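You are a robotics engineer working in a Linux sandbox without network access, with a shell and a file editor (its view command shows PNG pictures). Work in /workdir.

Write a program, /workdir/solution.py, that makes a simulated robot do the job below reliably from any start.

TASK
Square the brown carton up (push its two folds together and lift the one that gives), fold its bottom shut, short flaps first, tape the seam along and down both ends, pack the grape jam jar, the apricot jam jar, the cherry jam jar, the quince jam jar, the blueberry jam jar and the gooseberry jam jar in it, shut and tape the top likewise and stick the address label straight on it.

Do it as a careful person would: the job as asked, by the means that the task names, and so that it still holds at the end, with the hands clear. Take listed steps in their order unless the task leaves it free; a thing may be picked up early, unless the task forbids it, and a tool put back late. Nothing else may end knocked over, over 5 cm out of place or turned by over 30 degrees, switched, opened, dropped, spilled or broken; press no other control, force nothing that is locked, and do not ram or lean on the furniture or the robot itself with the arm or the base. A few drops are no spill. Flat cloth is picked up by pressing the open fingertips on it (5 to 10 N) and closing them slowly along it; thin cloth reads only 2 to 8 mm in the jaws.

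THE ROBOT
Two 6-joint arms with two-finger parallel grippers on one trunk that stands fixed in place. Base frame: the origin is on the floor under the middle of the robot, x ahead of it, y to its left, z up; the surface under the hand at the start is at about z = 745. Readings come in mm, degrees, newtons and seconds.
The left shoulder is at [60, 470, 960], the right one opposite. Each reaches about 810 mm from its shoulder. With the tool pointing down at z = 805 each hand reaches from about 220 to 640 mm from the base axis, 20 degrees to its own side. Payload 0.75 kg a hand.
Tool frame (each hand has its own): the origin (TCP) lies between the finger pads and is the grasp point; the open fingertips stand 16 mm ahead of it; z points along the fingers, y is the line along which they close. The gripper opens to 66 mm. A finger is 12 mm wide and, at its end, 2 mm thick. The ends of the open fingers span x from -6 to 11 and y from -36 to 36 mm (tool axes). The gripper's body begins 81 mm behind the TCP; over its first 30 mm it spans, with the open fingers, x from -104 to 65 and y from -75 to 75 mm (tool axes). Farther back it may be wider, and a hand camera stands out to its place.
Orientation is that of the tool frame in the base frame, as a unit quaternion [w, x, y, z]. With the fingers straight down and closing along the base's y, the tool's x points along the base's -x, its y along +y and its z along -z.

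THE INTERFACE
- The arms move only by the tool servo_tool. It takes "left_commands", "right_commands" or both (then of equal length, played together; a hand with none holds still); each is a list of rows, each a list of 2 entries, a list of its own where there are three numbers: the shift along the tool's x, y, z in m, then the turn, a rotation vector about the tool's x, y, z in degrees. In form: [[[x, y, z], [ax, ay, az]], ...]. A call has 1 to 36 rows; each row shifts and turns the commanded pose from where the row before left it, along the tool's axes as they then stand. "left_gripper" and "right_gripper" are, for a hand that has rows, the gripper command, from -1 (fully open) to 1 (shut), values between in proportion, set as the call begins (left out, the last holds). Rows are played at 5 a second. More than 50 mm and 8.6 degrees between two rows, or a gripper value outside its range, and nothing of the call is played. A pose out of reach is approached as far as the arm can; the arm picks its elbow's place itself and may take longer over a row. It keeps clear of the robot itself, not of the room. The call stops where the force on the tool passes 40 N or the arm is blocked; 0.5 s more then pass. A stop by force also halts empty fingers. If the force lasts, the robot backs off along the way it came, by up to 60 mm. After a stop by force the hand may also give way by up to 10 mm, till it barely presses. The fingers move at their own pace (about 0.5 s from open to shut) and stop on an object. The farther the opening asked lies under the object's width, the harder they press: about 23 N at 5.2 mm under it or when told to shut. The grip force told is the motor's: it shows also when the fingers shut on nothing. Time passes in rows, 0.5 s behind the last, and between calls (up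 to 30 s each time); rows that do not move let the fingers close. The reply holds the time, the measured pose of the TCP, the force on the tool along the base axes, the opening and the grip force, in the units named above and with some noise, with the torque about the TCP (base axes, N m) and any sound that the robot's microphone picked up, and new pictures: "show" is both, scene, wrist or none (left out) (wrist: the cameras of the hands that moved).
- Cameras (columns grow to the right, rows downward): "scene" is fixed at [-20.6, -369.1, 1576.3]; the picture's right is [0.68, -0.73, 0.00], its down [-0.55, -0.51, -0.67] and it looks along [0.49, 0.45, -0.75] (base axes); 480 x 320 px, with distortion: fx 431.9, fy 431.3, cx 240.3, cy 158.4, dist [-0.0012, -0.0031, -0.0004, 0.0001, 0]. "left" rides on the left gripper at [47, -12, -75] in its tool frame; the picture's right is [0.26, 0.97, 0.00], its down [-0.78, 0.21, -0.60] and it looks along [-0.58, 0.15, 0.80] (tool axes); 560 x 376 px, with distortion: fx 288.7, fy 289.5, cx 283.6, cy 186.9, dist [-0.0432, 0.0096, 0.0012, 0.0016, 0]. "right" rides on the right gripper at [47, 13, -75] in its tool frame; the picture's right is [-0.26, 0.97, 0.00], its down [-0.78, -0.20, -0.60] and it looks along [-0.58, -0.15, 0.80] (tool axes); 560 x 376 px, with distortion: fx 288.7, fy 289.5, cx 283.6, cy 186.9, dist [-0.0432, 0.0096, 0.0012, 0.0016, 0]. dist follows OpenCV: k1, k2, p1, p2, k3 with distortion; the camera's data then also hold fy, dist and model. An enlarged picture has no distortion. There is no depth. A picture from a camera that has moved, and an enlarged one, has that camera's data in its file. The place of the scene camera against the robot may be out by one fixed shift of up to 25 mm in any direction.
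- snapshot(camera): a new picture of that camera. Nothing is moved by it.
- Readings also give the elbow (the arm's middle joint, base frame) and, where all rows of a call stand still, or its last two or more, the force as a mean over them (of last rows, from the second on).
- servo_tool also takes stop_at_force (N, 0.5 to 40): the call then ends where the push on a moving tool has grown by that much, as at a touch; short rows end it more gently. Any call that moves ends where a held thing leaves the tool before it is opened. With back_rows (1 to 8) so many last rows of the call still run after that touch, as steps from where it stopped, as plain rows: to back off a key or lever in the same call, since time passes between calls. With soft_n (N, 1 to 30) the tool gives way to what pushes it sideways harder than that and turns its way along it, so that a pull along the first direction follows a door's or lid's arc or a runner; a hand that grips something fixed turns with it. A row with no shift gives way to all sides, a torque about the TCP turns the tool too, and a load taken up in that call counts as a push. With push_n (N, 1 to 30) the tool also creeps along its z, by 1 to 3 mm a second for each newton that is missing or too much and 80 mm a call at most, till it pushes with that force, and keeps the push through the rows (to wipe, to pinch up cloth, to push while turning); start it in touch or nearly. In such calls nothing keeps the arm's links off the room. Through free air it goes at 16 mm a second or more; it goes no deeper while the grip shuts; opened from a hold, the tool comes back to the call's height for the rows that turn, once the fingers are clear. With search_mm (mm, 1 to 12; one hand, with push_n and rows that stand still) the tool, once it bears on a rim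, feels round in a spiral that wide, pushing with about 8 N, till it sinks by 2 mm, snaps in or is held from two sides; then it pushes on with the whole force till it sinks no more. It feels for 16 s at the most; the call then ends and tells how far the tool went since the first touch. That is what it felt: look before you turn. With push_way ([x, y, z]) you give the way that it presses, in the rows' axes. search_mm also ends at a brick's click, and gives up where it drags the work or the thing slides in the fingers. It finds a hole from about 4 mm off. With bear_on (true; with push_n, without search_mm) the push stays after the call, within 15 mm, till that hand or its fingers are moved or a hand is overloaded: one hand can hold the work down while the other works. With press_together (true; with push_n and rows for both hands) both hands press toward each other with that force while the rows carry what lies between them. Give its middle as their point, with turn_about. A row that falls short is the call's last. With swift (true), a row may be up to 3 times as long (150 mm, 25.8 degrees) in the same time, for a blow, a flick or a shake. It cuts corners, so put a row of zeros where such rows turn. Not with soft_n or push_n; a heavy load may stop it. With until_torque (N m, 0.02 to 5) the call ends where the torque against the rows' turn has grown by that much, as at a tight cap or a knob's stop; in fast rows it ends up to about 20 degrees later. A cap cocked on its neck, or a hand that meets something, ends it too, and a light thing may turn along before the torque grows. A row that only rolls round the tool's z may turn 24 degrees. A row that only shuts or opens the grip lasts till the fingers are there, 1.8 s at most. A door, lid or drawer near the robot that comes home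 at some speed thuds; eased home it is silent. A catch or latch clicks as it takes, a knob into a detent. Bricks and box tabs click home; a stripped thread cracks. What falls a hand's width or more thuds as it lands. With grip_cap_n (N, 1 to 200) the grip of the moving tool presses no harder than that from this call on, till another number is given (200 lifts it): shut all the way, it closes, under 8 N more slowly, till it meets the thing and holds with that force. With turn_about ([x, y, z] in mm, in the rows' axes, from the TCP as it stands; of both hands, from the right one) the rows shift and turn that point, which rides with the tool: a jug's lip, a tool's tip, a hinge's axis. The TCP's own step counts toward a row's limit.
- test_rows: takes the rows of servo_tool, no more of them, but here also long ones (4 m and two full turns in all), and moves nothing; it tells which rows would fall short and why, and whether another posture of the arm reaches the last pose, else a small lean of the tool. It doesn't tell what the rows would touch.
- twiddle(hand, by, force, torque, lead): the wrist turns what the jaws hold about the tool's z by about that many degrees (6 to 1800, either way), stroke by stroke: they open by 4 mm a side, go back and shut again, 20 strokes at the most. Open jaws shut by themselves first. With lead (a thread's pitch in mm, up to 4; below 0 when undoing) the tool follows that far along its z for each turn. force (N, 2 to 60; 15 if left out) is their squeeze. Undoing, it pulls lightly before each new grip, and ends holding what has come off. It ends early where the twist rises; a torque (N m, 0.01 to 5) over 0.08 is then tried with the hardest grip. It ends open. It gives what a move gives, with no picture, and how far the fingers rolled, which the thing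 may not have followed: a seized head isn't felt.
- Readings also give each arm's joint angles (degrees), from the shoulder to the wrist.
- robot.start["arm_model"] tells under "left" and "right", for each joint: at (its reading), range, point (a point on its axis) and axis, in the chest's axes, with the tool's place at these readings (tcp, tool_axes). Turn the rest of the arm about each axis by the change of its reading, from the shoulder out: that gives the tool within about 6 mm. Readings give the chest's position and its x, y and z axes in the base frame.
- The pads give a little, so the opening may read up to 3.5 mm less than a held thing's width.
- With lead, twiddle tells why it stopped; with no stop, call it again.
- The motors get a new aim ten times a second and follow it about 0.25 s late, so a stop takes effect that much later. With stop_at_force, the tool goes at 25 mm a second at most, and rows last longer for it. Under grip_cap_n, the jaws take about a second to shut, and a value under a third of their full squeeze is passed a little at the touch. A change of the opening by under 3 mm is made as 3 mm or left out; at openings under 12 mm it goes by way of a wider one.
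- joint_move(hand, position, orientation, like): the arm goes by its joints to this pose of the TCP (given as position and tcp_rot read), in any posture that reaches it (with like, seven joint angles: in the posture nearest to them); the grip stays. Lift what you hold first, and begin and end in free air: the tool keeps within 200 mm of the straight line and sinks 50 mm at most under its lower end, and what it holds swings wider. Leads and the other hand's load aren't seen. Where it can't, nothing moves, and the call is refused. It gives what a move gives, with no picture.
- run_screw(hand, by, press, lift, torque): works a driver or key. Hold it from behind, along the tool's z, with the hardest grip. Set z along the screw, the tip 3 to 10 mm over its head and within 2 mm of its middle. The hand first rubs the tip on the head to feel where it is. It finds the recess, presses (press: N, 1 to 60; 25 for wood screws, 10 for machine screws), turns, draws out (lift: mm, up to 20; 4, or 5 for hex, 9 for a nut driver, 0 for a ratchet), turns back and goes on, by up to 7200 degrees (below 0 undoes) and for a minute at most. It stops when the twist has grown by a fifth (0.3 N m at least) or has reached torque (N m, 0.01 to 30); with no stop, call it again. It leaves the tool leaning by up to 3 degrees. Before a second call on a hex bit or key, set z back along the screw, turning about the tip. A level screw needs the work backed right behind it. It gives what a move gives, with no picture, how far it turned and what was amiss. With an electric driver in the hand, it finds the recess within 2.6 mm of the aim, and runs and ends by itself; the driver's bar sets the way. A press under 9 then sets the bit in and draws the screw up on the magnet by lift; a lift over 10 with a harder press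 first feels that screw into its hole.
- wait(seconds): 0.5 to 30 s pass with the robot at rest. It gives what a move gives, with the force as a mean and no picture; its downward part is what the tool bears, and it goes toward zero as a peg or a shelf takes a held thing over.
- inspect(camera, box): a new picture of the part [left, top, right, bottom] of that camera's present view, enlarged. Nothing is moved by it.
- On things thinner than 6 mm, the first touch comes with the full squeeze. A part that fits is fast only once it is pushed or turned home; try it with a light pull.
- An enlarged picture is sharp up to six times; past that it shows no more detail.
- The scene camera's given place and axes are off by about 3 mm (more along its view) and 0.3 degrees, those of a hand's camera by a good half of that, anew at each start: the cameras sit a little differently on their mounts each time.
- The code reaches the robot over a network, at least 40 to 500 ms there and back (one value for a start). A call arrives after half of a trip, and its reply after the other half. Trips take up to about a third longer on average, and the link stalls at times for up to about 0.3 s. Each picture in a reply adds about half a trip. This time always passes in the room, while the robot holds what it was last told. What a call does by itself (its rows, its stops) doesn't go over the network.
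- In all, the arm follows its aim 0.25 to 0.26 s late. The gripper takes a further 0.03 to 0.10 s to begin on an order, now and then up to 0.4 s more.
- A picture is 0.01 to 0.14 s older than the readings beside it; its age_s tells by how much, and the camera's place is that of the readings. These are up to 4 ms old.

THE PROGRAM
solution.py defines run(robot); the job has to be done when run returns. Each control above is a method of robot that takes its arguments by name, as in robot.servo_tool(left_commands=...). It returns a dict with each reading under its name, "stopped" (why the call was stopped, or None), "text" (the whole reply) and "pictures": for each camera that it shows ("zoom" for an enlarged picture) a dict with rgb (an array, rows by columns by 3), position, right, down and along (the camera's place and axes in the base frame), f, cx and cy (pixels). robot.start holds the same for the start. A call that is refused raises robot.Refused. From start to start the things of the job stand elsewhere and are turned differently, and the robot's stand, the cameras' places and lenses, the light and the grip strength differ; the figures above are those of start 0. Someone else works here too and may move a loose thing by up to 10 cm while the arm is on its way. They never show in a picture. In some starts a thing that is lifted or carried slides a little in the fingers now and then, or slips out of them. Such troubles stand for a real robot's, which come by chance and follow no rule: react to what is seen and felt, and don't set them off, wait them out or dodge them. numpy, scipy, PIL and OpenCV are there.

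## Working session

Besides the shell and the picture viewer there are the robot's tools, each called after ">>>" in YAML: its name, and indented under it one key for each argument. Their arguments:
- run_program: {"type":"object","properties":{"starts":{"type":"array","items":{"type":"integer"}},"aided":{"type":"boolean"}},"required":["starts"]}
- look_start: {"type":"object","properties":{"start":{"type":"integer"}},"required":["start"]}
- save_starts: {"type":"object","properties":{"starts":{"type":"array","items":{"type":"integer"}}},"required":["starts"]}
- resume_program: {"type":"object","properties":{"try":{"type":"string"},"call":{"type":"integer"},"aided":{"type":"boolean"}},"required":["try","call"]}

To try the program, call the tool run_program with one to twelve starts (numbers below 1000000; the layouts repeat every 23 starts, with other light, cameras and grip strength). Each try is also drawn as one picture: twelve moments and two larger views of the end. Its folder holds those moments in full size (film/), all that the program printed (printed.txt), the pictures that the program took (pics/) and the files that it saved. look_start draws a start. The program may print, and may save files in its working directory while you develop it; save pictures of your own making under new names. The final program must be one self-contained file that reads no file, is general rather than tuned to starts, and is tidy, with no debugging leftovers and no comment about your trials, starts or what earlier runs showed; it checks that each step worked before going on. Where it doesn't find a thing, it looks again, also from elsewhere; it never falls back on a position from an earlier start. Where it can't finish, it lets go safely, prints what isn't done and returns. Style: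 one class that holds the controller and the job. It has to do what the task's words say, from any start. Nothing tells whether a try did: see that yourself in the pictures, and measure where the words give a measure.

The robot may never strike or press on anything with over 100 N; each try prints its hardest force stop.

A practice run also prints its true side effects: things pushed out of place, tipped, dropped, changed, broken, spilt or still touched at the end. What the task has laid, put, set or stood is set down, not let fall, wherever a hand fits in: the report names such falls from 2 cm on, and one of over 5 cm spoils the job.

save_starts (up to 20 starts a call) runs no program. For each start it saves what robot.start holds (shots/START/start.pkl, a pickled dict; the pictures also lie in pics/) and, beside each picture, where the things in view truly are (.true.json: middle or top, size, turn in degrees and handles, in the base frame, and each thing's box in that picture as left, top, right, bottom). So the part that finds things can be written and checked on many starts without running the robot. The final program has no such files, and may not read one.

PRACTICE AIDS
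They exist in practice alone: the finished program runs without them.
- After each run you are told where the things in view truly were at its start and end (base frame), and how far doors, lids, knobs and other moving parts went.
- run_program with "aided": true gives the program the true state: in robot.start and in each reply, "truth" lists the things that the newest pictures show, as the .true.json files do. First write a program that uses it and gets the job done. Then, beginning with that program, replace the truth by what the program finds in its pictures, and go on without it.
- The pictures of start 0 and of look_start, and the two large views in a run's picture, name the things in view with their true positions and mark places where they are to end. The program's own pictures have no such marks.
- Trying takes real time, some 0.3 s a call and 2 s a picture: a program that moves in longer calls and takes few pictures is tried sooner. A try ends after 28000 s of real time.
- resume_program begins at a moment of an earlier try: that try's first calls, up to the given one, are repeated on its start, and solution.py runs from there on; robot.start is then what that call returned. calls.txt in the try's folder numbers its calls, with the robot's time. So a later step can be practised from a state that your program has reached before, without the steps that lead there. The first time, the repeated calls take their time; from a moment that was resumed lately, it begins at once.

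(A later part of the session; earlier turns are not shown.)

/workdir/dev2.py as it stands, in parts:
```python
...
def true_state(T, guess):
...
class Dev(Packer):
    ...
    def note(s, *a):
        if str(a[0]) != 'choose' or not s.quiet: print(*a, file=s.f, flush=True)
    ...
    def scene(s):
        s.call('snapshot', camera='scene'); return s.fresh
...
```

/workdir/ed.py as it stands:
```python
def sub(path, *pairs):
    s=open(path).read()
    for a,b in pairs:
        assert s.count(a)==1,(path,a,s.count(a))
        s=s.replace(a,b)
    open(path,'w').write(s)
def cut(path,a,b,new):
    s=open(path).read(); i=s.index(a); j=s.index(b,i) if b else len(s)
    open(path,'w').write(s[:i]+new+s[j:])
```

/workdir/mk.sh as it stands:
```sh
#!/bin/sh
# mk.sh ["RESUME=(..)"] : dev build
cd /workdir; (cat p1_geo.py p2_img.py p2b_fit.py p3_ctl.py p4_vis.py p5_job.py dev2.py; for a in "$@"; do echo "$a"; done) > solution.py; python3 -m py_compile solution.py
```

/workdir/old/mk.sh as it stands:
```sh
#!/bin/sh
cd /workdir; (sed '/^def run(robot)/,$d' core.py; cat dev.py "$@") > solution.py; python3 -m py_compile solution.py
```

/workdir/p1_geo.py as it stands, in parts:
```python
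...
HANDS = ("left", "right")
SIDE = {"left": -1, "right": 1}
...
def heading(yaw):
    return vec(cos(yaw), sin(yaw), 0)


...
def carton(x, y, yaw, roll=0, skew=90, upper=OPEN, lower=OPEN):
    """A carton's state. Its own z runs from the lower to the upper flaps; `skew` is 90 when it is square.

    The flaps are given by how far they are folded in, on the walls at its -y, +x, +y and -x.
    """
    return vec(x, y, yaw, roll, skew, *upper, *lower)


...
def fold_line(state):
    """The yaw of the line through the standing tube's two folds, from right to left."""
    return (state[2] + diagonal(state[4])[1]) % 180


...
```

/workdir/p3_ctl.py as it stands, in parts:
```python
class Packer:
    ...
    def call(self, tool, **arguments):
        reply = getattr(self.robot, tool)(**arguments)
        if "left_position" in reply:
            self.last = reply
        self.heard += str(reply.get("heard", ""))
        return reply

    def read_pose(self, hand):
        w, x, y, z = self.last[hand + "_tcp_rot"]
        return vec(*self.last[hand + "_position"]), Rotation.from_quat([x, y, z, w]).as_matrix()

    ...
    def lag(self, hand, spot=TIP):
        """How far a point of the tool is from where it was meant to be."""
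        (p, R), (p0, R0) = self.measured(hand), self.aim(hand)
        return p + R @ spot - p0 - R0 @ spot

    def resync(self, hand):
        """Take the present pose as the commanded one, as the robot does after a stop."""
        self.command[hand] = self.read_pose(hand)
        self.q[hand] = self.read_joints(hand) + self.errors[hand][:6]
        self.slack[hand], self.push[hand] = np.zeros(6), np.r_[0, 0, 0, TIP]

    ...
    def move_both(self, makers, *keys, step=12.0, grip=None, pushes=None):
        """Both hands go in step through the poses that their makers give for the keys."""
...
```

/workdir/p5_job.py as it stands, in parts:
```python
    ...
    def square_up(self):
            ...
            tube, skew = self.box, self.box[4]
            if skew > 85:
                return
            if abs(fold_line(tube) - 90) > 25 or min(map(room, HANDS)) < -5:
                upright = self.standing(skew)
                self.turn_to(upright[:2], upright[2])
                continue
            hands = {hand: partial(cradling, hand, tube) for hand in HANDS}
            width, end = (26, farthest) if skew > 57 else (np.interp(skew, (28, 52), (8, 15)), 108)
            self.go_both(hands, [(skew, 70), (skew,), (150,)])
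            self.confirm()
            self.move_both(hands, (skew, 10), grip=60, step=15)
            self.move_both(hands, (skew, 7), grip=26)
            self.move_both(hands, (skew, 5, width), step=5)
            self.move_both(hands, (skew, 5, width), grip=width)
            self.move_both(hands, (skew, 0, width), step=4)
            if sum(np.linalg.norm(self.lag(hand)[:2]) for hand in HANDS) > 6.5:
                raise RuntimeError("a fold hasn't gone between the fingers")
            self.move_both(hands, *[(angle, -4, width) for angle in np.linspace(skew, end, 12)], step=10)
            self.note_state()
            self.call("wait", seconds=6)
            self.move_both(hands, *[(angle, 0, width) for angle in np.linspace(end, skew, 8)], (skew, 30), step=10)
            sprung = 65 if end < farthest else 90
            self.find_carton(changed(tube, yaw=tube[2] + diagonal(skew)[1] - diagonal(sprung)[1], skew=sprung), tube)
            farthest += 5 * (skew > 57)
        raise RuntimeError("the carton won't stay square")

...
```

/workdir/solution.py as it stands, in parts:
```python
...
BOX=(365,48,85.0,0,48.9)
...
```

>>> resume_program:
  try: "140_start278"
  call: 114
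  aided: true

```text
start 278: the program ran to its end; ended at 353 s after 77 calls; force stops 0; side effects: none; picture: runs/147_start278/film.png
truly, at the start (base frame, mm): grape jam jar middle [389.0, 363.0, 783.0], turned -61.0 degrees; brown carton inside top [304.0, -100.0, 818.0], turned 1.0 degrees; apricot jam jar middle [422.0, 279.0, 783.0], turned -83.0 degrees; cherry jam jar middle [471.0, 395.0, 783.0], turned -49.0 degrees; quince jam jar middle [504.0, 311.0, 783.0], turned -74.0 degrees; blueberry jam jar middle [553.0, 427.0, 783.0], turned -69.0 degrees; gooseberry jam jar middle [586.0, 344.0, 783.0], turned -57.0 degrees; address label middle [406.0, -248.0, 820.0], turned -79.0 degrees; brown carton left wall middle [273.0, -58.0, 753.0], turned to 2.0 degrees (shut 90.0, open 0.0); brown carton back wall middle [443.0, -55.0, 756.0], turned to 178.0 degrees (shut 90.0, open 0.0); brown carton front top flap middle [301.0, 26.0, 747.0], turned to 0.0 degrees (shut 90.0, open 0.0); brown carton left top flap middle [271.0, 22.0, 753.0], turned to 0.0 degrees (shut 90.0, open 0.0); brown carton back top flap middle [441.0, 29.0, 756.0], turned to 0.0 degrees (shut 90.0, open 0.0); brown carton left bottom flap middle [275.0, -138.0, 753.0], turned to 0.0 degrees (shut 90.0, open 0.0); brown carton front bottom flap middle [305.0, -141.0, 747.0], turned to 0.0 degrees (shut 90.0, open 0.0); brown carton back bottom flap middle [445.0, -138.0, 756.0], turned to 0.0 degrees (shut 90.0, open 0.0)
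truly, at the end (base frame, mm): brown carton middle [407.0, 3.0, 864.0], turned 81.0 degrees; grape jam jar middle [389.0, 363.0, 783.0], turned -61.0 degrees; brown carton inside top [336.0, 14.0, 906.0], turned 81.0 degrees; apricot jam jar middle [422.0, 279.0, 783.0], turned -83.0 degrees; cherry jam jar middle [471.0, 395.0, 783.0], turned -49.0 degrees; quince jam jar middle [504.0, 311.0, 783.0], turned -74.0 degrees; blueberry jam jar middle [553.0, 427.0, 783.0], turned -69.0 degrees; gooseberry jam jar middle [586.0, 344.0, 783.0], turned -57.0 degrees; address label middle [406.0, -248.0, 820.0], turned -79.0 degrees; brown carton left wall middle [335.0, -51.0, 864.0], turned to 57.8 degrees (shut 90.0, open 0.0); brown carton right wall middle [369.0, 149.0, 864.0], turned to 57.8 degrees (shut 90.0, open 0.0); brown carton left bottom flap middle [335.0, -51.0, 944.0], turned to 0.0 degrees (shut 90.0, open 0.0); brown carton right bottom flap middle [369.0, 149.0, 944.0], turned to -0.0 degrees (shut 90.0, open 0.0); brown carton back wall middle [297.0, 95.0, 864.0], turned to 122.2 degrees (shut 90.0, open 0.0); brown carton front bottom flap middle [406.0, 3.0, 948.0], turned to 0.2 degrees (shut 90.0, open 0.0); brown carton left top flap middle [335.0, -52.0, 784.0], turned to -1.2 degrees (shut 90.0, open 0.0)
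truly, parts that move: brown carton left wall turns from 90 (shut) to 0 (open) degrees: 2 at the start, 2 to 65.3 on the way, 57.8 at the end; brown carton back wall turns from 90 (shut) to 0 (open) degrees: 178 at the start, 114.7 to 178 on the way, 122.2 at the end; brown carton front top flap turns from 90 (shut) to 0 (open) degrees: 0 at the start, 0 to 0 on the way, 0 at the end; brown carton left top flap turns from 90 (shut) to 0 (open) degrees: 0 at the start, -1.2 to 0 on the way, -1.2 at the end; brown carton back top flap turns from 90 (shut) to 0 (open) degrees: 0 at the start, 0 to 0 on the way, 0 at the end; brown carton left bottom flap turns from 90 (shut) to 0 (open) degrees: 0 at the start, 0 to 0 on the way, 0 at the end; brown carton front bottom flap turns from 90 (shut) to 0 (open) degrees: 0 at the start, 0 to 0.2 on the way, 0.2 at the end; brown carton back bottom flap turns from 90 (shut) to 0 (open) degrees: 0 at the start, -2.7 to 0 on the way, -2.7 at the end
```

```bash
cd /workdir && grep -vE "^\." runs/147_start278/log.txt | cut -c1-170
```

```text
== (6, 14.3) k49 | 31.5 -7.3 lag 2.5 w 14.0 g 0.1 | 40.5 2.5 lag 3.3 w 14.0 g 0.0
0 k49 | -4.3 -1.1 lag 1.0 w 14.3 g 0.1 | -2.8 1.8 lag 0.4 w 14.3 g 0.2
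0 -2 k50 | -5.5 -1.6 lag 2.5 w 14.4 g 0.8 | -3.2 2.2 lag 2.0 w 14.4 g 0.2
0 -4 k52 | -5.5 -1.6 lag 1.9 w 14.7 g 1.9 | -3.4 1.7 lag 3.8 w 14.6 g 1.1
2 -4 k52 | -5.5 -1.2 lag 2.3 w 14.7 g 1.8 | -3.0 2.0 lag 4.6 w 14.6 g 1.3
4 -4 k53 | -5.8 -2.2 lag 3.2 w 14.8 g 2.4 | -3.0 1.6 lag 4.6 w 14.6 g 1.2
6 -4 k55 | -5.7 -1.4 lag 2.0 w 15.0 g 2.1 | -2.9 1.7 lag 5.4 w 14.8 g 1.9
== (14.3,) k53 | 14.2 -2.8 lag 2.8 w 14.1 g 0.0 | 15.6 -1.0 lag 0.8 w 14.1 g 0.1
0 k52 | -2.6 -1.0 lag 1.5 w 13.9 g 0.1 | -2.3 1.6 lag 3.0 w 14.0 g 0.4
0 -2 k52 | -4.5 -1.4 lag 1.5 w 14.0 g 0.1 | -2.2 2.3 lag 4.9 w 14.0 g 0.7
0 -4 k55 | -4.4 -1.7 lag 1.9 w 14.3 g 1.3 | -2.5 1.6 lag 3.7 w 14.3 g 0.8
2 -4 k56 | -4.5 -2.0 lag 2.4 w 14.3 g 0.7 | -2.3 1.8 lag 4.1 w 14.3 g 1.4
4 -4 k58 | -4.1 -1.5 lag 2.3 w 14.4 g 2.0 | -2.3 1.8 lag 4.1 w 14.4 g 1.9
6 -4 k59 | -4.4 -1.7 lag 2.1 w 14.6 g 1.3 | -1.9 1.3 lag 4.7 w 14.4 g 1.7
== (6, 14.3) k56 | 17.5 -2.8 lag 2.4 w 13.9 g 0.0 | 17.6 -0.1 lag 0.3 w 13.9 g 0.0
0 k55 | -3.0 -0.8 lag 0.5 w 14.1 g 0.0 | -1.7 1.8 lag 1.4 w 14.1 g 0.3
0 -2 k56 | -4.5 -1.9 lag 0.7 w 14.3 g 0.5 | -1.9 2.0 lag 3.5 w 14.1 g 0.1
0 -4 k58 | -4.0 -2.1 lag 1.5 w 14.6 g 1.3 | -2.3 1.6 lag 4.6 w 14.4 g 0.9
2 -4 k60 | -4.1 -1.8 lag 2.7 w 14.6 g 1.7 | -2.1 1.6 lag 3.2 w 14.6 g 1.5
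4 -4 k62 | -3.8 -1.4 lag 3.5 w 14.6 g 2.0 | -2.0 1.4 lag 4.0 w 14.6 g 1.6
6 -4 k64 | -3.8 -1.8 lag 1.2 w 14.6 g 1.3 | -1.5 1.6 lag 3.8 w 14.7 g 2.2
== (14.3,) k58 | 17.2 -4.5 lag 0.3 w 14.1 g 0.1 | 16.8 0.8 lag 1.7 w 14.1 g 0.1
0 k58 | -2.3 -0.6 lag 1.0 w 14.7 g 0.1 | -0.3 1.5 lag 2.3 w 14.1 g 0.1
0 -2 k61 | -0.9 -0.0 lag 0.8 w 14.7 g 0.0 | -1.5 2.0 lag 3.2 w 14.4 g 0.8
0 -4 k62 | -3.5 -1.8 lag 1.3 w 14.0 g 0.4 | -1.4 1.8 lag 4.1 w 14.4 g 0.7
2 -4 k63 | -3.4 -2.0 lag 1.6 w 14.1 g 0.8 | -1.2 1.5 lag 5.1 w 14.4 g 1.0
4 -4 k65 | -3.1 -1.8 lag 1.3 w 14.1 g 1.0 | -1.2 1.6 lag 4.9 w 14.6 g 1.4
6 -4 k65 | -3.4 -1.6 lag 2.0 w 14.1 g 1.2 | -1.2 2.2 lag 6.0 w 14.6 g 1.2
END t353 calls 125 real 139 cpu 2
```

```bash
cd /workdir && cat > /tmp/test4.py <<'E'
def TEST(b):
    for h in HANDS: b.resync(h)
    b.box = carton(*BOX); way = heading(fold_line(b.box))
    def true(tag):
        t = true_state(b.scene(), b.box)[0]; o = [tag, 'k%.0f' % t[4]]
        for h in HANDS: o += ['| w %.1f g %.1f' % (b.last[h+'_gripper_width'], b.last[h+'_grasp_force'])]
        b.note(*o)
    def step(d, grip=None):
        a = {}
        for h in HANDS:
            a[h + '_commands'] = [[(SIDE[h] * -d * way @ b.read_pose(h)[1] / 1000).tolist(), [0, 0, 0]]] + [[[0, 0, 0], [0, 0, 0]]] * 3
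            if grip: a[h + '_gripper'] = 1 - grip / 33
        r = b.call('servo_tool', **a); true('%s %s %s' % (d, grip, r['stopped'] or ''))
    true('start')
    for s in STEPS: step(*s)
E
./mk.sh "RESUME=('140_start284',1)" "BOX=(373,60,70.5,0,51)" "STEPS=[(0,),(1.5,),(1.5,),(1.5,),(1.5,),(1.5,),(1.5,),(3,),(3,),(0,14.7),(0,18),(3,),(3,),(3,)]" "$(cat /tmp/test4.py)"; grep -n "^SIDE" p1_geo.py
```

```text
12:SIDE = {"left": -1, "right": 1}
```

>>> resume_program:
  try: "140_start284"
  call: 115
  aided: true

```text
start 284: the program ran to its end; ended at 256 s after 29 calls; force stops 0; side effects: none; picture: runs/148_start284/film.png
truly, at the start (base frame, mm): grape jam jar middle [435.0, 336.0, 783.0], turned 14.0 degrees; brown carton inside top [320.0, 14.0, 818.0], turned -2.0 degrees; apricot jam jar middle [524.0, 345.0, 783.0], turned -8.0 degrees; cherry jam jar middle [425.0, 423.0, 783.0], turned 26.0 degrees; quince jam jar middle [515.0, 433.0, 783.0], turned 1.0 degrees; blueberry jam jar middle [416.0, 511.0, 783.0], turned 6.0 degrees; gooseberry jam jar middle [505.0, 520.0, 783.0], turned 18.0 degrees; address label middle [421.0, -208.0, 820.0], turned -81.0 degrees; brown carton left wall middle [291.0, 57.0, 753.0], turned to 2.0 degrees (shut 90.0, open 0.0); brown carton left bottom flap middle [289.0, -23.0, 753.0], turned to 0.0 degrees (shut 90.0, open 0.0); brown carton front bottom flap middle [319.0, -28.0, 747.0], turned to 0.0 degrees (shut 90.0, open 0.0); brown carton back wall middle [461.0, 52.0, 756.0], turned to 178.0 degrees (shut 90.0, open 0.0); brown carton back bottom flap middle [459.0, -32.0, 756.0], turned to 0.0 degrees (shut 90.0, open 0.0); brown carton left top flap middle [294.0, 137.0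, 753.0], turned to 0.0 degrees (shut 90.0, open 0.0); brown carton front top flap middle [324.0, 140.0, 747.0], turned to 0.0 degrees (shut 90.0, open 0.0); brown carton back top flap middle [464.0, 136.0, 756.0], turned to 0.0 degrees (shut 90.0, open 0.0)
truly, at the end (base frame, mm): brown carton middle [409.0, 0.0, 864.0], turned 70.0 degrees; grape jam jar middle [435.0, 336.0, 783.0], turned 14.0 degrees; apricot jam jar middle [524.0, 345.0, 783.0], turned -8.0 degrees; cherry jam jar middle [425.0, 423.0, 783.0], turned 26.0 degrees; quince jam jar middle [515.0, 433.0, 783.0], turned 1.0 degrees; blueberry jam jar middle [416.0, 511.0, 783.0], turned 6.0 degrees; gooseberry jam jar middle [505.0, 520.0, 783.0], turned 18.0 degrees; address label middle [421.0, -208.0, 820.0], turned -81.0 degrees; brown carton right wall middle [406.0, 156.0, 864.0], turned to 50.9 degrees (shut 90.0, open 0.0); brown carton left wall middle [336.0, -35.0, 864.0], turned to 50.9 degrees (shut 90.0, open 0.0); brown carton right bottom flap middle [406.0, 155.0, 944.0], turned to -0.0 degrees (shut 90.0, open 0.0); brown carton left bottom flap middle [336.0, -35.0, 944.0], turned to 0.2 degrees (shut 90.0, open 0.0); brown carton back wall middle [333.0, 121.0, 864.0], turned to 129.1 degrees (shut 90.0, open 0.0); brown carton left top flap middle [335.0, -35.0, 784.0], turned to -0.9 degrees (shut 90.0, open 0.0); brown carton back bottom flap middle [332.0, 121.0, 948.0], turned to -1.1 degrees (shut 90.0, open 0.0); brown carton right top flap middle [406.0, 155.0, 784.0], turned to 0.7 degrees (shut 90.0, open 0.0)
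truly, parts that move: brown carton left wall turns from 90 (shut) to 0 (open) degrees: 2 at the start, 2 to 99.6 on the way, 50.9 at the end; brown carton left bottom flap turns from 90 (shut) to 0 (open) degrees: 0 at the start, 0 to 0.2 on the way, 0.2 at the end; brown carton front bottom flap turns from 90 (shut) to 0 (open) degrees: 0 at the start, 0 to 1.4 on the way, -0 at the end; brown carton back wall turns from 90 (shut) to 0 (open) degrees: 178 at the start, 80.4 to 178 on the way, 129.1 at the end; brown carton back bottom flap turns from 90 (shut) to 0 (open) degrees: 0 at the start, -11.3 to 0.8 on the way, -1.1 at the end; brown carton left top flap turns from 90 (shut) to 0 (open) degrees: 0 at the start, -0.9 to 0 on the way, -0.9 at the end; brown carton front top flap turns from 90 (shut) to 0 (open) degrees: 0 at the start, 0 to 2.4 on the way, 1.3 at the end; brown carton back top flap turns from 90 (shut) to 0 (open) degrees: 0 at the start, 0 to 2.5 on the way, 0.6 at the end
```

```bash
cd /workdir && grep -vE "^\." runs/148_start284/log.txt | cut -c1-170
```

```text
start k51 | w 15.0 g 0.5 | w 15.0 g 0.2
0 None  k51 | w 15.0 g 0.1 | w 15.0 g 0.1
1.5 None  k51 | w 15.0 g 0.1 | w 15.0 g 0.1
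1.5 None  k51 | w 15.0 g 0.0 | w 15.0 g 0.0
1.5 None  k51 | w 15.0 g 0.1 | w 15.0 g 0.1
1.5 None  k51 | w 15.0 g 0.0 | w 15.0 g 0.2
1.5 None  k51 | w 15.0 g 0.1 | w 15.0 g 0.1
1.5 None  k51 | w 15.0 g 0.1 | w 15.0 g 0.0
3 None  k51 | w 15.0 g 0.1 | w 15.0 g 0.1
3 None  k51 | w 15.0 g 0.0 | w 15.0 g 0.1
0 14.7  k51 | w 15.0 g 0.0 | w 15.0 g 0.0
0 18  k51 | w 18.0 g 0.0 | w 18.0 g 0.0
3 None  k51 | w 18.0 g 0.0 | w 18.0 g 0.1
3 None  k51 | w 18.0 g 0.1 | w 18.0 g 0.0
3 None  k51 | w 18.0 g 0.0 | w 18.0 g 0.1
END t255 calls 77 real 28 cpu 1
```

```bash
cd /workdir && sed -i 's/SIDE\[h\] \* -d \* way/SIDE[h] * d * way/' /tmp/test4.py && ./mk.sh "RESUME=('140_start284',1)" "BOX=(373,60,70.5,0,51)" "STEPS=[(0,),(1.5,),(1.5,),(1.5,),(1.5,),(1.5,),(1.5,),(3,),(3,),(0,14.7),(0,18),(3,),(3,),(3,)]" "$(cat /tmp/test4.py)"
```

```text
(no output)
```

>>> resume_program:
  try: "140_start284"
  call: 115
  aided: true

```text
start 284: the program ran to its end; ended at 257 s after 29 calls; force stops 0; side effects: jam carton is still touched; jam carton right is still touched; jam carton back is still touched; jam carton left is still touched; picture: runs/149_start284/film.png
truly, at the start (base frame, mm): grape jam jar middle [435.0, 336.0, 783.0], turned 14.0 degrees; brown carton inside top [320.0, 14.0, 818.0], turned -2.0 degrees; apricot jam jar middle [524.0, 345.0, 783.0], turned -8.0 degrees; cherry jam jar middle [425.0, 423.0, 783.0], turned 26.0 degrees; quince jam jar middle [515.0, 433.0, 783.0], turned 1.0 degrees; blueberry jam jar middle [416.0, 511.0, 783.0], turned 6.0 degrees; gooseberry jam jar middle [505.0, 520.0, 783.0], turned 18.0 degrees; address label middle [421.0, -208.0, 820.0], turned -81.0 degrees; brown carton left wall middle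 [291.0, 57.0, 753.0], turned to 2.0 degrees (shut 90.0, open 0.0); brown carton left bottom flap middle [289.0, -23.0, 753.0], turned to 0.0 degrees (shut 90.0, open 0.0); brown carton front bottom flap middle [319.0, -28.0, 747.0], turned to 0.0 degrees (shut 90.0, open 0.0); brown carton back wall middle [461.0, 52.0, 756.0], turned to 178.0 degrees (shut 90.0, open 0.0); brown carton back bottom flap middle [459.0, -32.0, 756.0], turned to 0.0 degrees (shut 90.0, open 0.0); brown carton left top flap middle [294.0, 137.0, 753.0], turned to 0.0 degrees (shut 90.0, open 0.0); brown carton front top flap middle [324.0, 140.0, 747.0], turned to 0.0 degrees (shut 90.0, open 0.0); brown carton back top flap middle [464.0, 136.0, 756.0], turned to 0.0 degrees (shut 90.0, open 0.0)
truly, at the end (base frame, mm): brown carton middle [428.0, -7.0, 864.0], turned 67.0 degrees; grape jam jar middle [435.0, 336.0, 783.0], turned 14.0 degrees; apricot jam jar middle [524.0, 345.0, 783.0], turned -8.0 degrees; cherry jam jar middle [425.0, 423.0, 783.0], turned 26.0 degrees; quince jam jar middle [515.0, 433.0, 783.0], turned 1.0 degrees; blueberry jam jar middle [416.0, 511.0, 783.0], turned 6.0 degrees; gooseberry jam jar middle [505.0, 520.0, 783.0], turned 18.0 degrees; address label middle [421.0, -208.0, 820.0], turned -81.0 degrees; brown carton left wall middle [346.0, -41.0, 864.0], turned to 57.1 degrees (shut 90.0, open 0.0); brown carton left bottom flap middle [346.0, -41.0, 944.0], turned to 0.2 degrees (shut 90.0, open 0.0); brown carton right wall middle [428.0, 145.0, 864.0], turned to 57.0 degrees (shut 90.0, open 0.0); brown carton right bottom flap middle [429.0, 145.0, 944.0], turned to -0.0 degrees (shut 90.0, open 0.0); brown carton back wall middle [347.0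, 111.0, 864.0], turned to 123.0 degrees (shut 90.0, open 0.0); brown carton front bottom flap middle [428.0, -7.0, 948.0], turned to -0.0 degrees (shut 90.0, open 0.0); brown carton back bottom flap middle [346.0, 111.0, 948.0], turned to -1.0 degrees (shut 90.0, open 0.0); brown carton left top flap middle [346.0, -41.0, 784.0], turned to -0.9 degrees (shut 90.0, open 0.0)
truly, parts that move: brown carton left wall turns from 90 (shut) to 0 (open) degrees: 2 at the start, 2 to 57.1 on the way, 57.1 at the end; brown carton left bottom flap turns from 90 (shut) to 0 (open) degrees: 0 at the start, 0 to 0.2 on the way, 0.2 at the end; brown carton front bottom flap turns from 90 (shut) to 0 (open) degrees: 0 at the start, 0 to 0 on the way, -0 at the end; brown carton back wall turns from 90 (shut) to 0 (open) degrees: 178 at the start, 123 to 178 on the way, 123 at the end; brown carton back bottom flap turns from 90 (shut) to 0 (open) degrees: 0 at the start, -1.1 to 0 on the way, -1 at the end; brown carton left top flap turns from 90 (shut) to 0 (open) degrees: 0 at the start, -0.9 to 0 on the way, -0.9 at the end; brown carton front top flap turns from 90 (shut) to 0 (open) degrees: 0 at the start, 0 to 0 on the way, 0 at the end; brown carton back top flap turns from 90 (shut) to 0 (open) degrees: 0 at the start, 0 to 0 on the way, 0 at the end
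```

```bash
cd /workdir && grep -vE "^\." runs/149_start284/log.txt | cut -c1-170
```

```text
start k51 | w 15.0 g 0.5 | w 15.0 g 0.2
0 None  k51 | w 15.0 g 0.1 | w 15.0 g 0.1
1.5 None  k51 | w 15.0 g 0.1 | w 15.0 g 0.1
1.5 None  k51 | w 15.0 g 0.0 | w 15.0 g 0.1
1.5 None  k51 | w 15.0 g 0.1 | w 15.0 g 0.1
1.5 None  k51 | w 15.0 g 0.1 | w 15.0 g 0.0
1.5 None  k52 | w 15.0 g 0.2 | w 15.0 g 0.4
1.5 None  k45 | w 15.0 g 0.6 | w 20.4 g 28.8
3 None  k44 | w 15.0 g 0.0 | w 20.1 g 27.4
3 None  k44 | w 15.0 g 0.4 | w 20.1 g 26.7
0 14.7  k44 | w 15.3 g 1.0 | w 20.1 g 27.6
0 18  k47 | w 18.3 g 0.5 | w 21.3 g 19.2
3 None  k51 | w 18.3 g 0.4 | w 21.9 g 25.4
3 None  k51 | w 18.3 g 0.5 | w 21.9 g 25.8
3 None  k57 | w 18.3 g 0.5 | w 23.4 g 30.3
END t256 calls 77 real 45 cpu 1
```

```bash
cd /workdir && grep -n "^PLATFORM" p1_geo.py && sed -n 995,1063p p5_job.py && grep -n "def claw" -A10 p1_geo.py && grep -E "open_up:165[0-9]|open_up:164[0-9]" runs/140_start280/log.txt | cut -c1-330 | sed -n 8,16p
```

```text
310:PLATFORM = block((-300, -700, 774), (184, 700, 845))
    def retrace(self, hand, poses):
        """Bring what the hand holds back along the way that it came."""
        poses = line(poses[0], poses, 10)
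        here = np.argmin([np.linalg.norm(p - self.aim(hand)[0]) for p, _ in poses])
        self.move(hand, *poses[here::-1], push=0 * EZ)

    def draw_off(self, hand):
        ways = [moved(backed(self.aim(hand), back), up * EZ) for back, up in ((55, 22), (0, 55), (35, 0))]
        ways = [way for way in ways if behind(way) < max(0, behind(self.aim(hand))) + 1]
        way, value = best(ways, lambda way: self.suits(hand, [self.aim(hand), way], self.other_arm(hand), q=self.q[hand])[0], -4)
        if value > -12:
            self.move(hand, way, step=12)

    def let_go(self, *hands):
        """Put back what the hands hold, open them, and draw them off the work."""
        for hand in hands or HANDS:
            if hand in self.way_back:
                with suppress(RuntimeError):
                    self.shift(hand, 15 * EZ, push=0 * EZ)
                self.way_back[hand]()
                self.release(hand)
            self.grip(hand, self.last[hand + "_gripper_width"] + 25, push=0 * EZ)
            self.draw_off(hand)

    def recover(self):
        self.let_go()
        if "unseen" not in self.things:
            self.find_carton(thorough=True)

    def persist(self, step, recover, tries=7):
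        """Do a step; after trouble, recover and try it again."""
        for attempt in range(tries):
            try:
                if attempt:
                    recover()
                return step()
            except (RuntimeError, self.robot.Refused) as trouble:
                print("Trouble:", trouble)
                self.note_trouble(trouble)
        raise RuntimeError("it failed too often")

    def steps(self):
        return [("finding the things", self.find_things),
                ("squaring the carton up", self.set_up),
                ("shutting and taping its bottom", partial(self.close_end, True)),
                ("turning it over", self.turn_over),
                *[(f"packing the {name} jam jar", partial(self.pack, name)) for name in JARS],
                ("shutting and taping its top", partial(self.close_end, False)),
                ("sticking the label on", self.label)]

    def work(self):
        steps = self.steps()
        with suppress(RuntimeError):
            while steps:
                self.persist(steps[0][1], self.recover)
                steps.pop(0)
        for hand in HANDS * 2 if steps else ():
            with suppress(RuntimeError, self.robot.Refused):
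                self.let_go(hand)
        for hand in HANDS:
            with suppress(RuntimeError, self.robot.Refused):
                if hand not in self.way_back:
                    self.park(hand)
        self.undone += [name for name, _ in steps]
        print("Not done: " + "; ".join(self.undone) if self.undone else "The parcel is done.")


def run(robot):
    Packer(robot).work()
145:def claw(point, way, aside, rise, roll):
146-    """One open finger's pad at the point, facing along the way and upward; the hand comes in from aside."""
147-    face = (way * cos(12) - aside * sin(12)) * cos(22) + EZ * sin(22)
148-    level = unit(np.cross(EZ, face))
149-    level *= np.sign(level @ aside)
150-    upward = np.cross(face, level)
151-    back = level * cos(rise) + upward * np.sign(upward[2]) * sin(rise)
152-    R = frame(-back * cos(5) - face * sin(5), y=roll * (face * cos(5) - back * sin(5)))
153-    return tips_at(point + R @ vec(-6 * np.sign(R[:, 0] @ way), 33 * roll, 0), R)
154-
155-
.113 p open_up:1643 |l [542 56 771] e[1 -0.5 2.3] F[4 -2 0] w66
.114 p open_up:1644 |l [528 52 768] e[-3.4 -4.1 -0.6] F[14 -5 -3] w66
.115 p open_up:1645 |l [524 53 795] e[-3.5 -2.6 -2.9] F[4 -2 -4] w66
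.116 p open_up:1647 |r [293 -53 760] e[0.1 0.9 1.6] F[0 -3 6] w0
.117 p open_up:1648 |l [523 53 794] e[-4.8 -3.2 -3.2] F[5 4 -2] w66 |r [292 -54 759] e[-0.5 0.6 1 ] F[-5 -1 14] w0
.118 p open_up:1649 |l [512 53 829] e[-2.2 -3.5 3.1] F[4 5 0] w66
.119 p open_up:1651 |l [373 43 901] e[-21.5 -13.2 2.4] F[1 1 1] w66
.120 p open_up:1653 |l [531 56 850] e[0.8 0 1.6] F[7 -4 0] w66
.121 p open_up:1654 |r [292 -85 786] e[-1.2 -0.3 -1 ] F[0 2 -3] w0
```

```bash
cd /workdir && python3 - <<'E'
from ed import sub
sub('p5_job.py',
("""            width, end = (26, farthest) if skew > 57 else (np.interp(skew, (28, 52), (8, 15)), 108)
""","""            width, end = (26, farthest) if skew > 61 else (np.interp(skew, (28, 51, 54), (8, 12, 15)), 108)
"""),
("""            self.move_both(hands, (skew, 0, width), step=4)
            if sum(np.linalg.norm(self.lag(hand)[:2]) for hand in HANDS) > 6.5:
                raise RuntimeError("a fold hasn't gone between the fingers")
            self.move_both(hands, *[(angle, -4, width) for angle in np.linspace(skew, end, 12)], step=10)
""","""            for key in ((skew, 0), (skew, -4), (skew + 8, -4)):
                self.move_both(hands, (*key, width), step=4)
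                if max(self.last[hand + "_grasp_force"] for hand in HANDS) > 12:
                    raise RuntimeError("a fold has jammed in the jaws")
            self.move_both(hands, *[(angle, -4, width) for angle in np.linspace(skew + 12, end, 10)], step=10)
"""),
("""(skew, 30), step=10)
            sprung""","""(skew, 30), step=10, grip=26)
            sprung"""),
("farthest += 5 * (skew > 57)","farthest += 5 * (skew > 61)"))
sub('dev2.py',("""w{r[h+'_gripper_width']:.0f}\"""","""w{r[h+'_gripper_width']:.0f} g{r[h+'_grasp_force']:.0f}\""""))
E
grep -n "grasp_force" dry.py p*.py | head; sed -i 's/sprung = 65 if/sprung = 70 if/' p5_job.py; sed -n 228,268p p5_job.py | grep -n "sprung\|skew > " ; ./mk.sh "MAXTROUBLE=14" "UNTIL=2"
```

```text
p5_job.py:256:                if max(self.last[hand + "_grasp_force"] for hand in HANDS) > 12:
probe.py:5:        self.note('  G', tag, 'H', H, 'droop %.1f' % np.degrees(np.arctan2(-d[2], d[0])), g['foot_top_z'], self.last['right_gripper_width'], self.last['right_grasp_force'])
13:            if skew > 85:
20:            width, end = (26, farthest) if skew > 61 else (np.interp(skew, (28, 51, 54), (8, 12, 15)), 108)
35:            sprung = 70 if end < farthest else 90
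36:            self.find_carton(changed(tube, yaw=tube[2] + diagonal(skew)[1] - diagonal(sprung)[1], skew=sprung), tube)
37:            farthest += 5 * (skew > 61)
```

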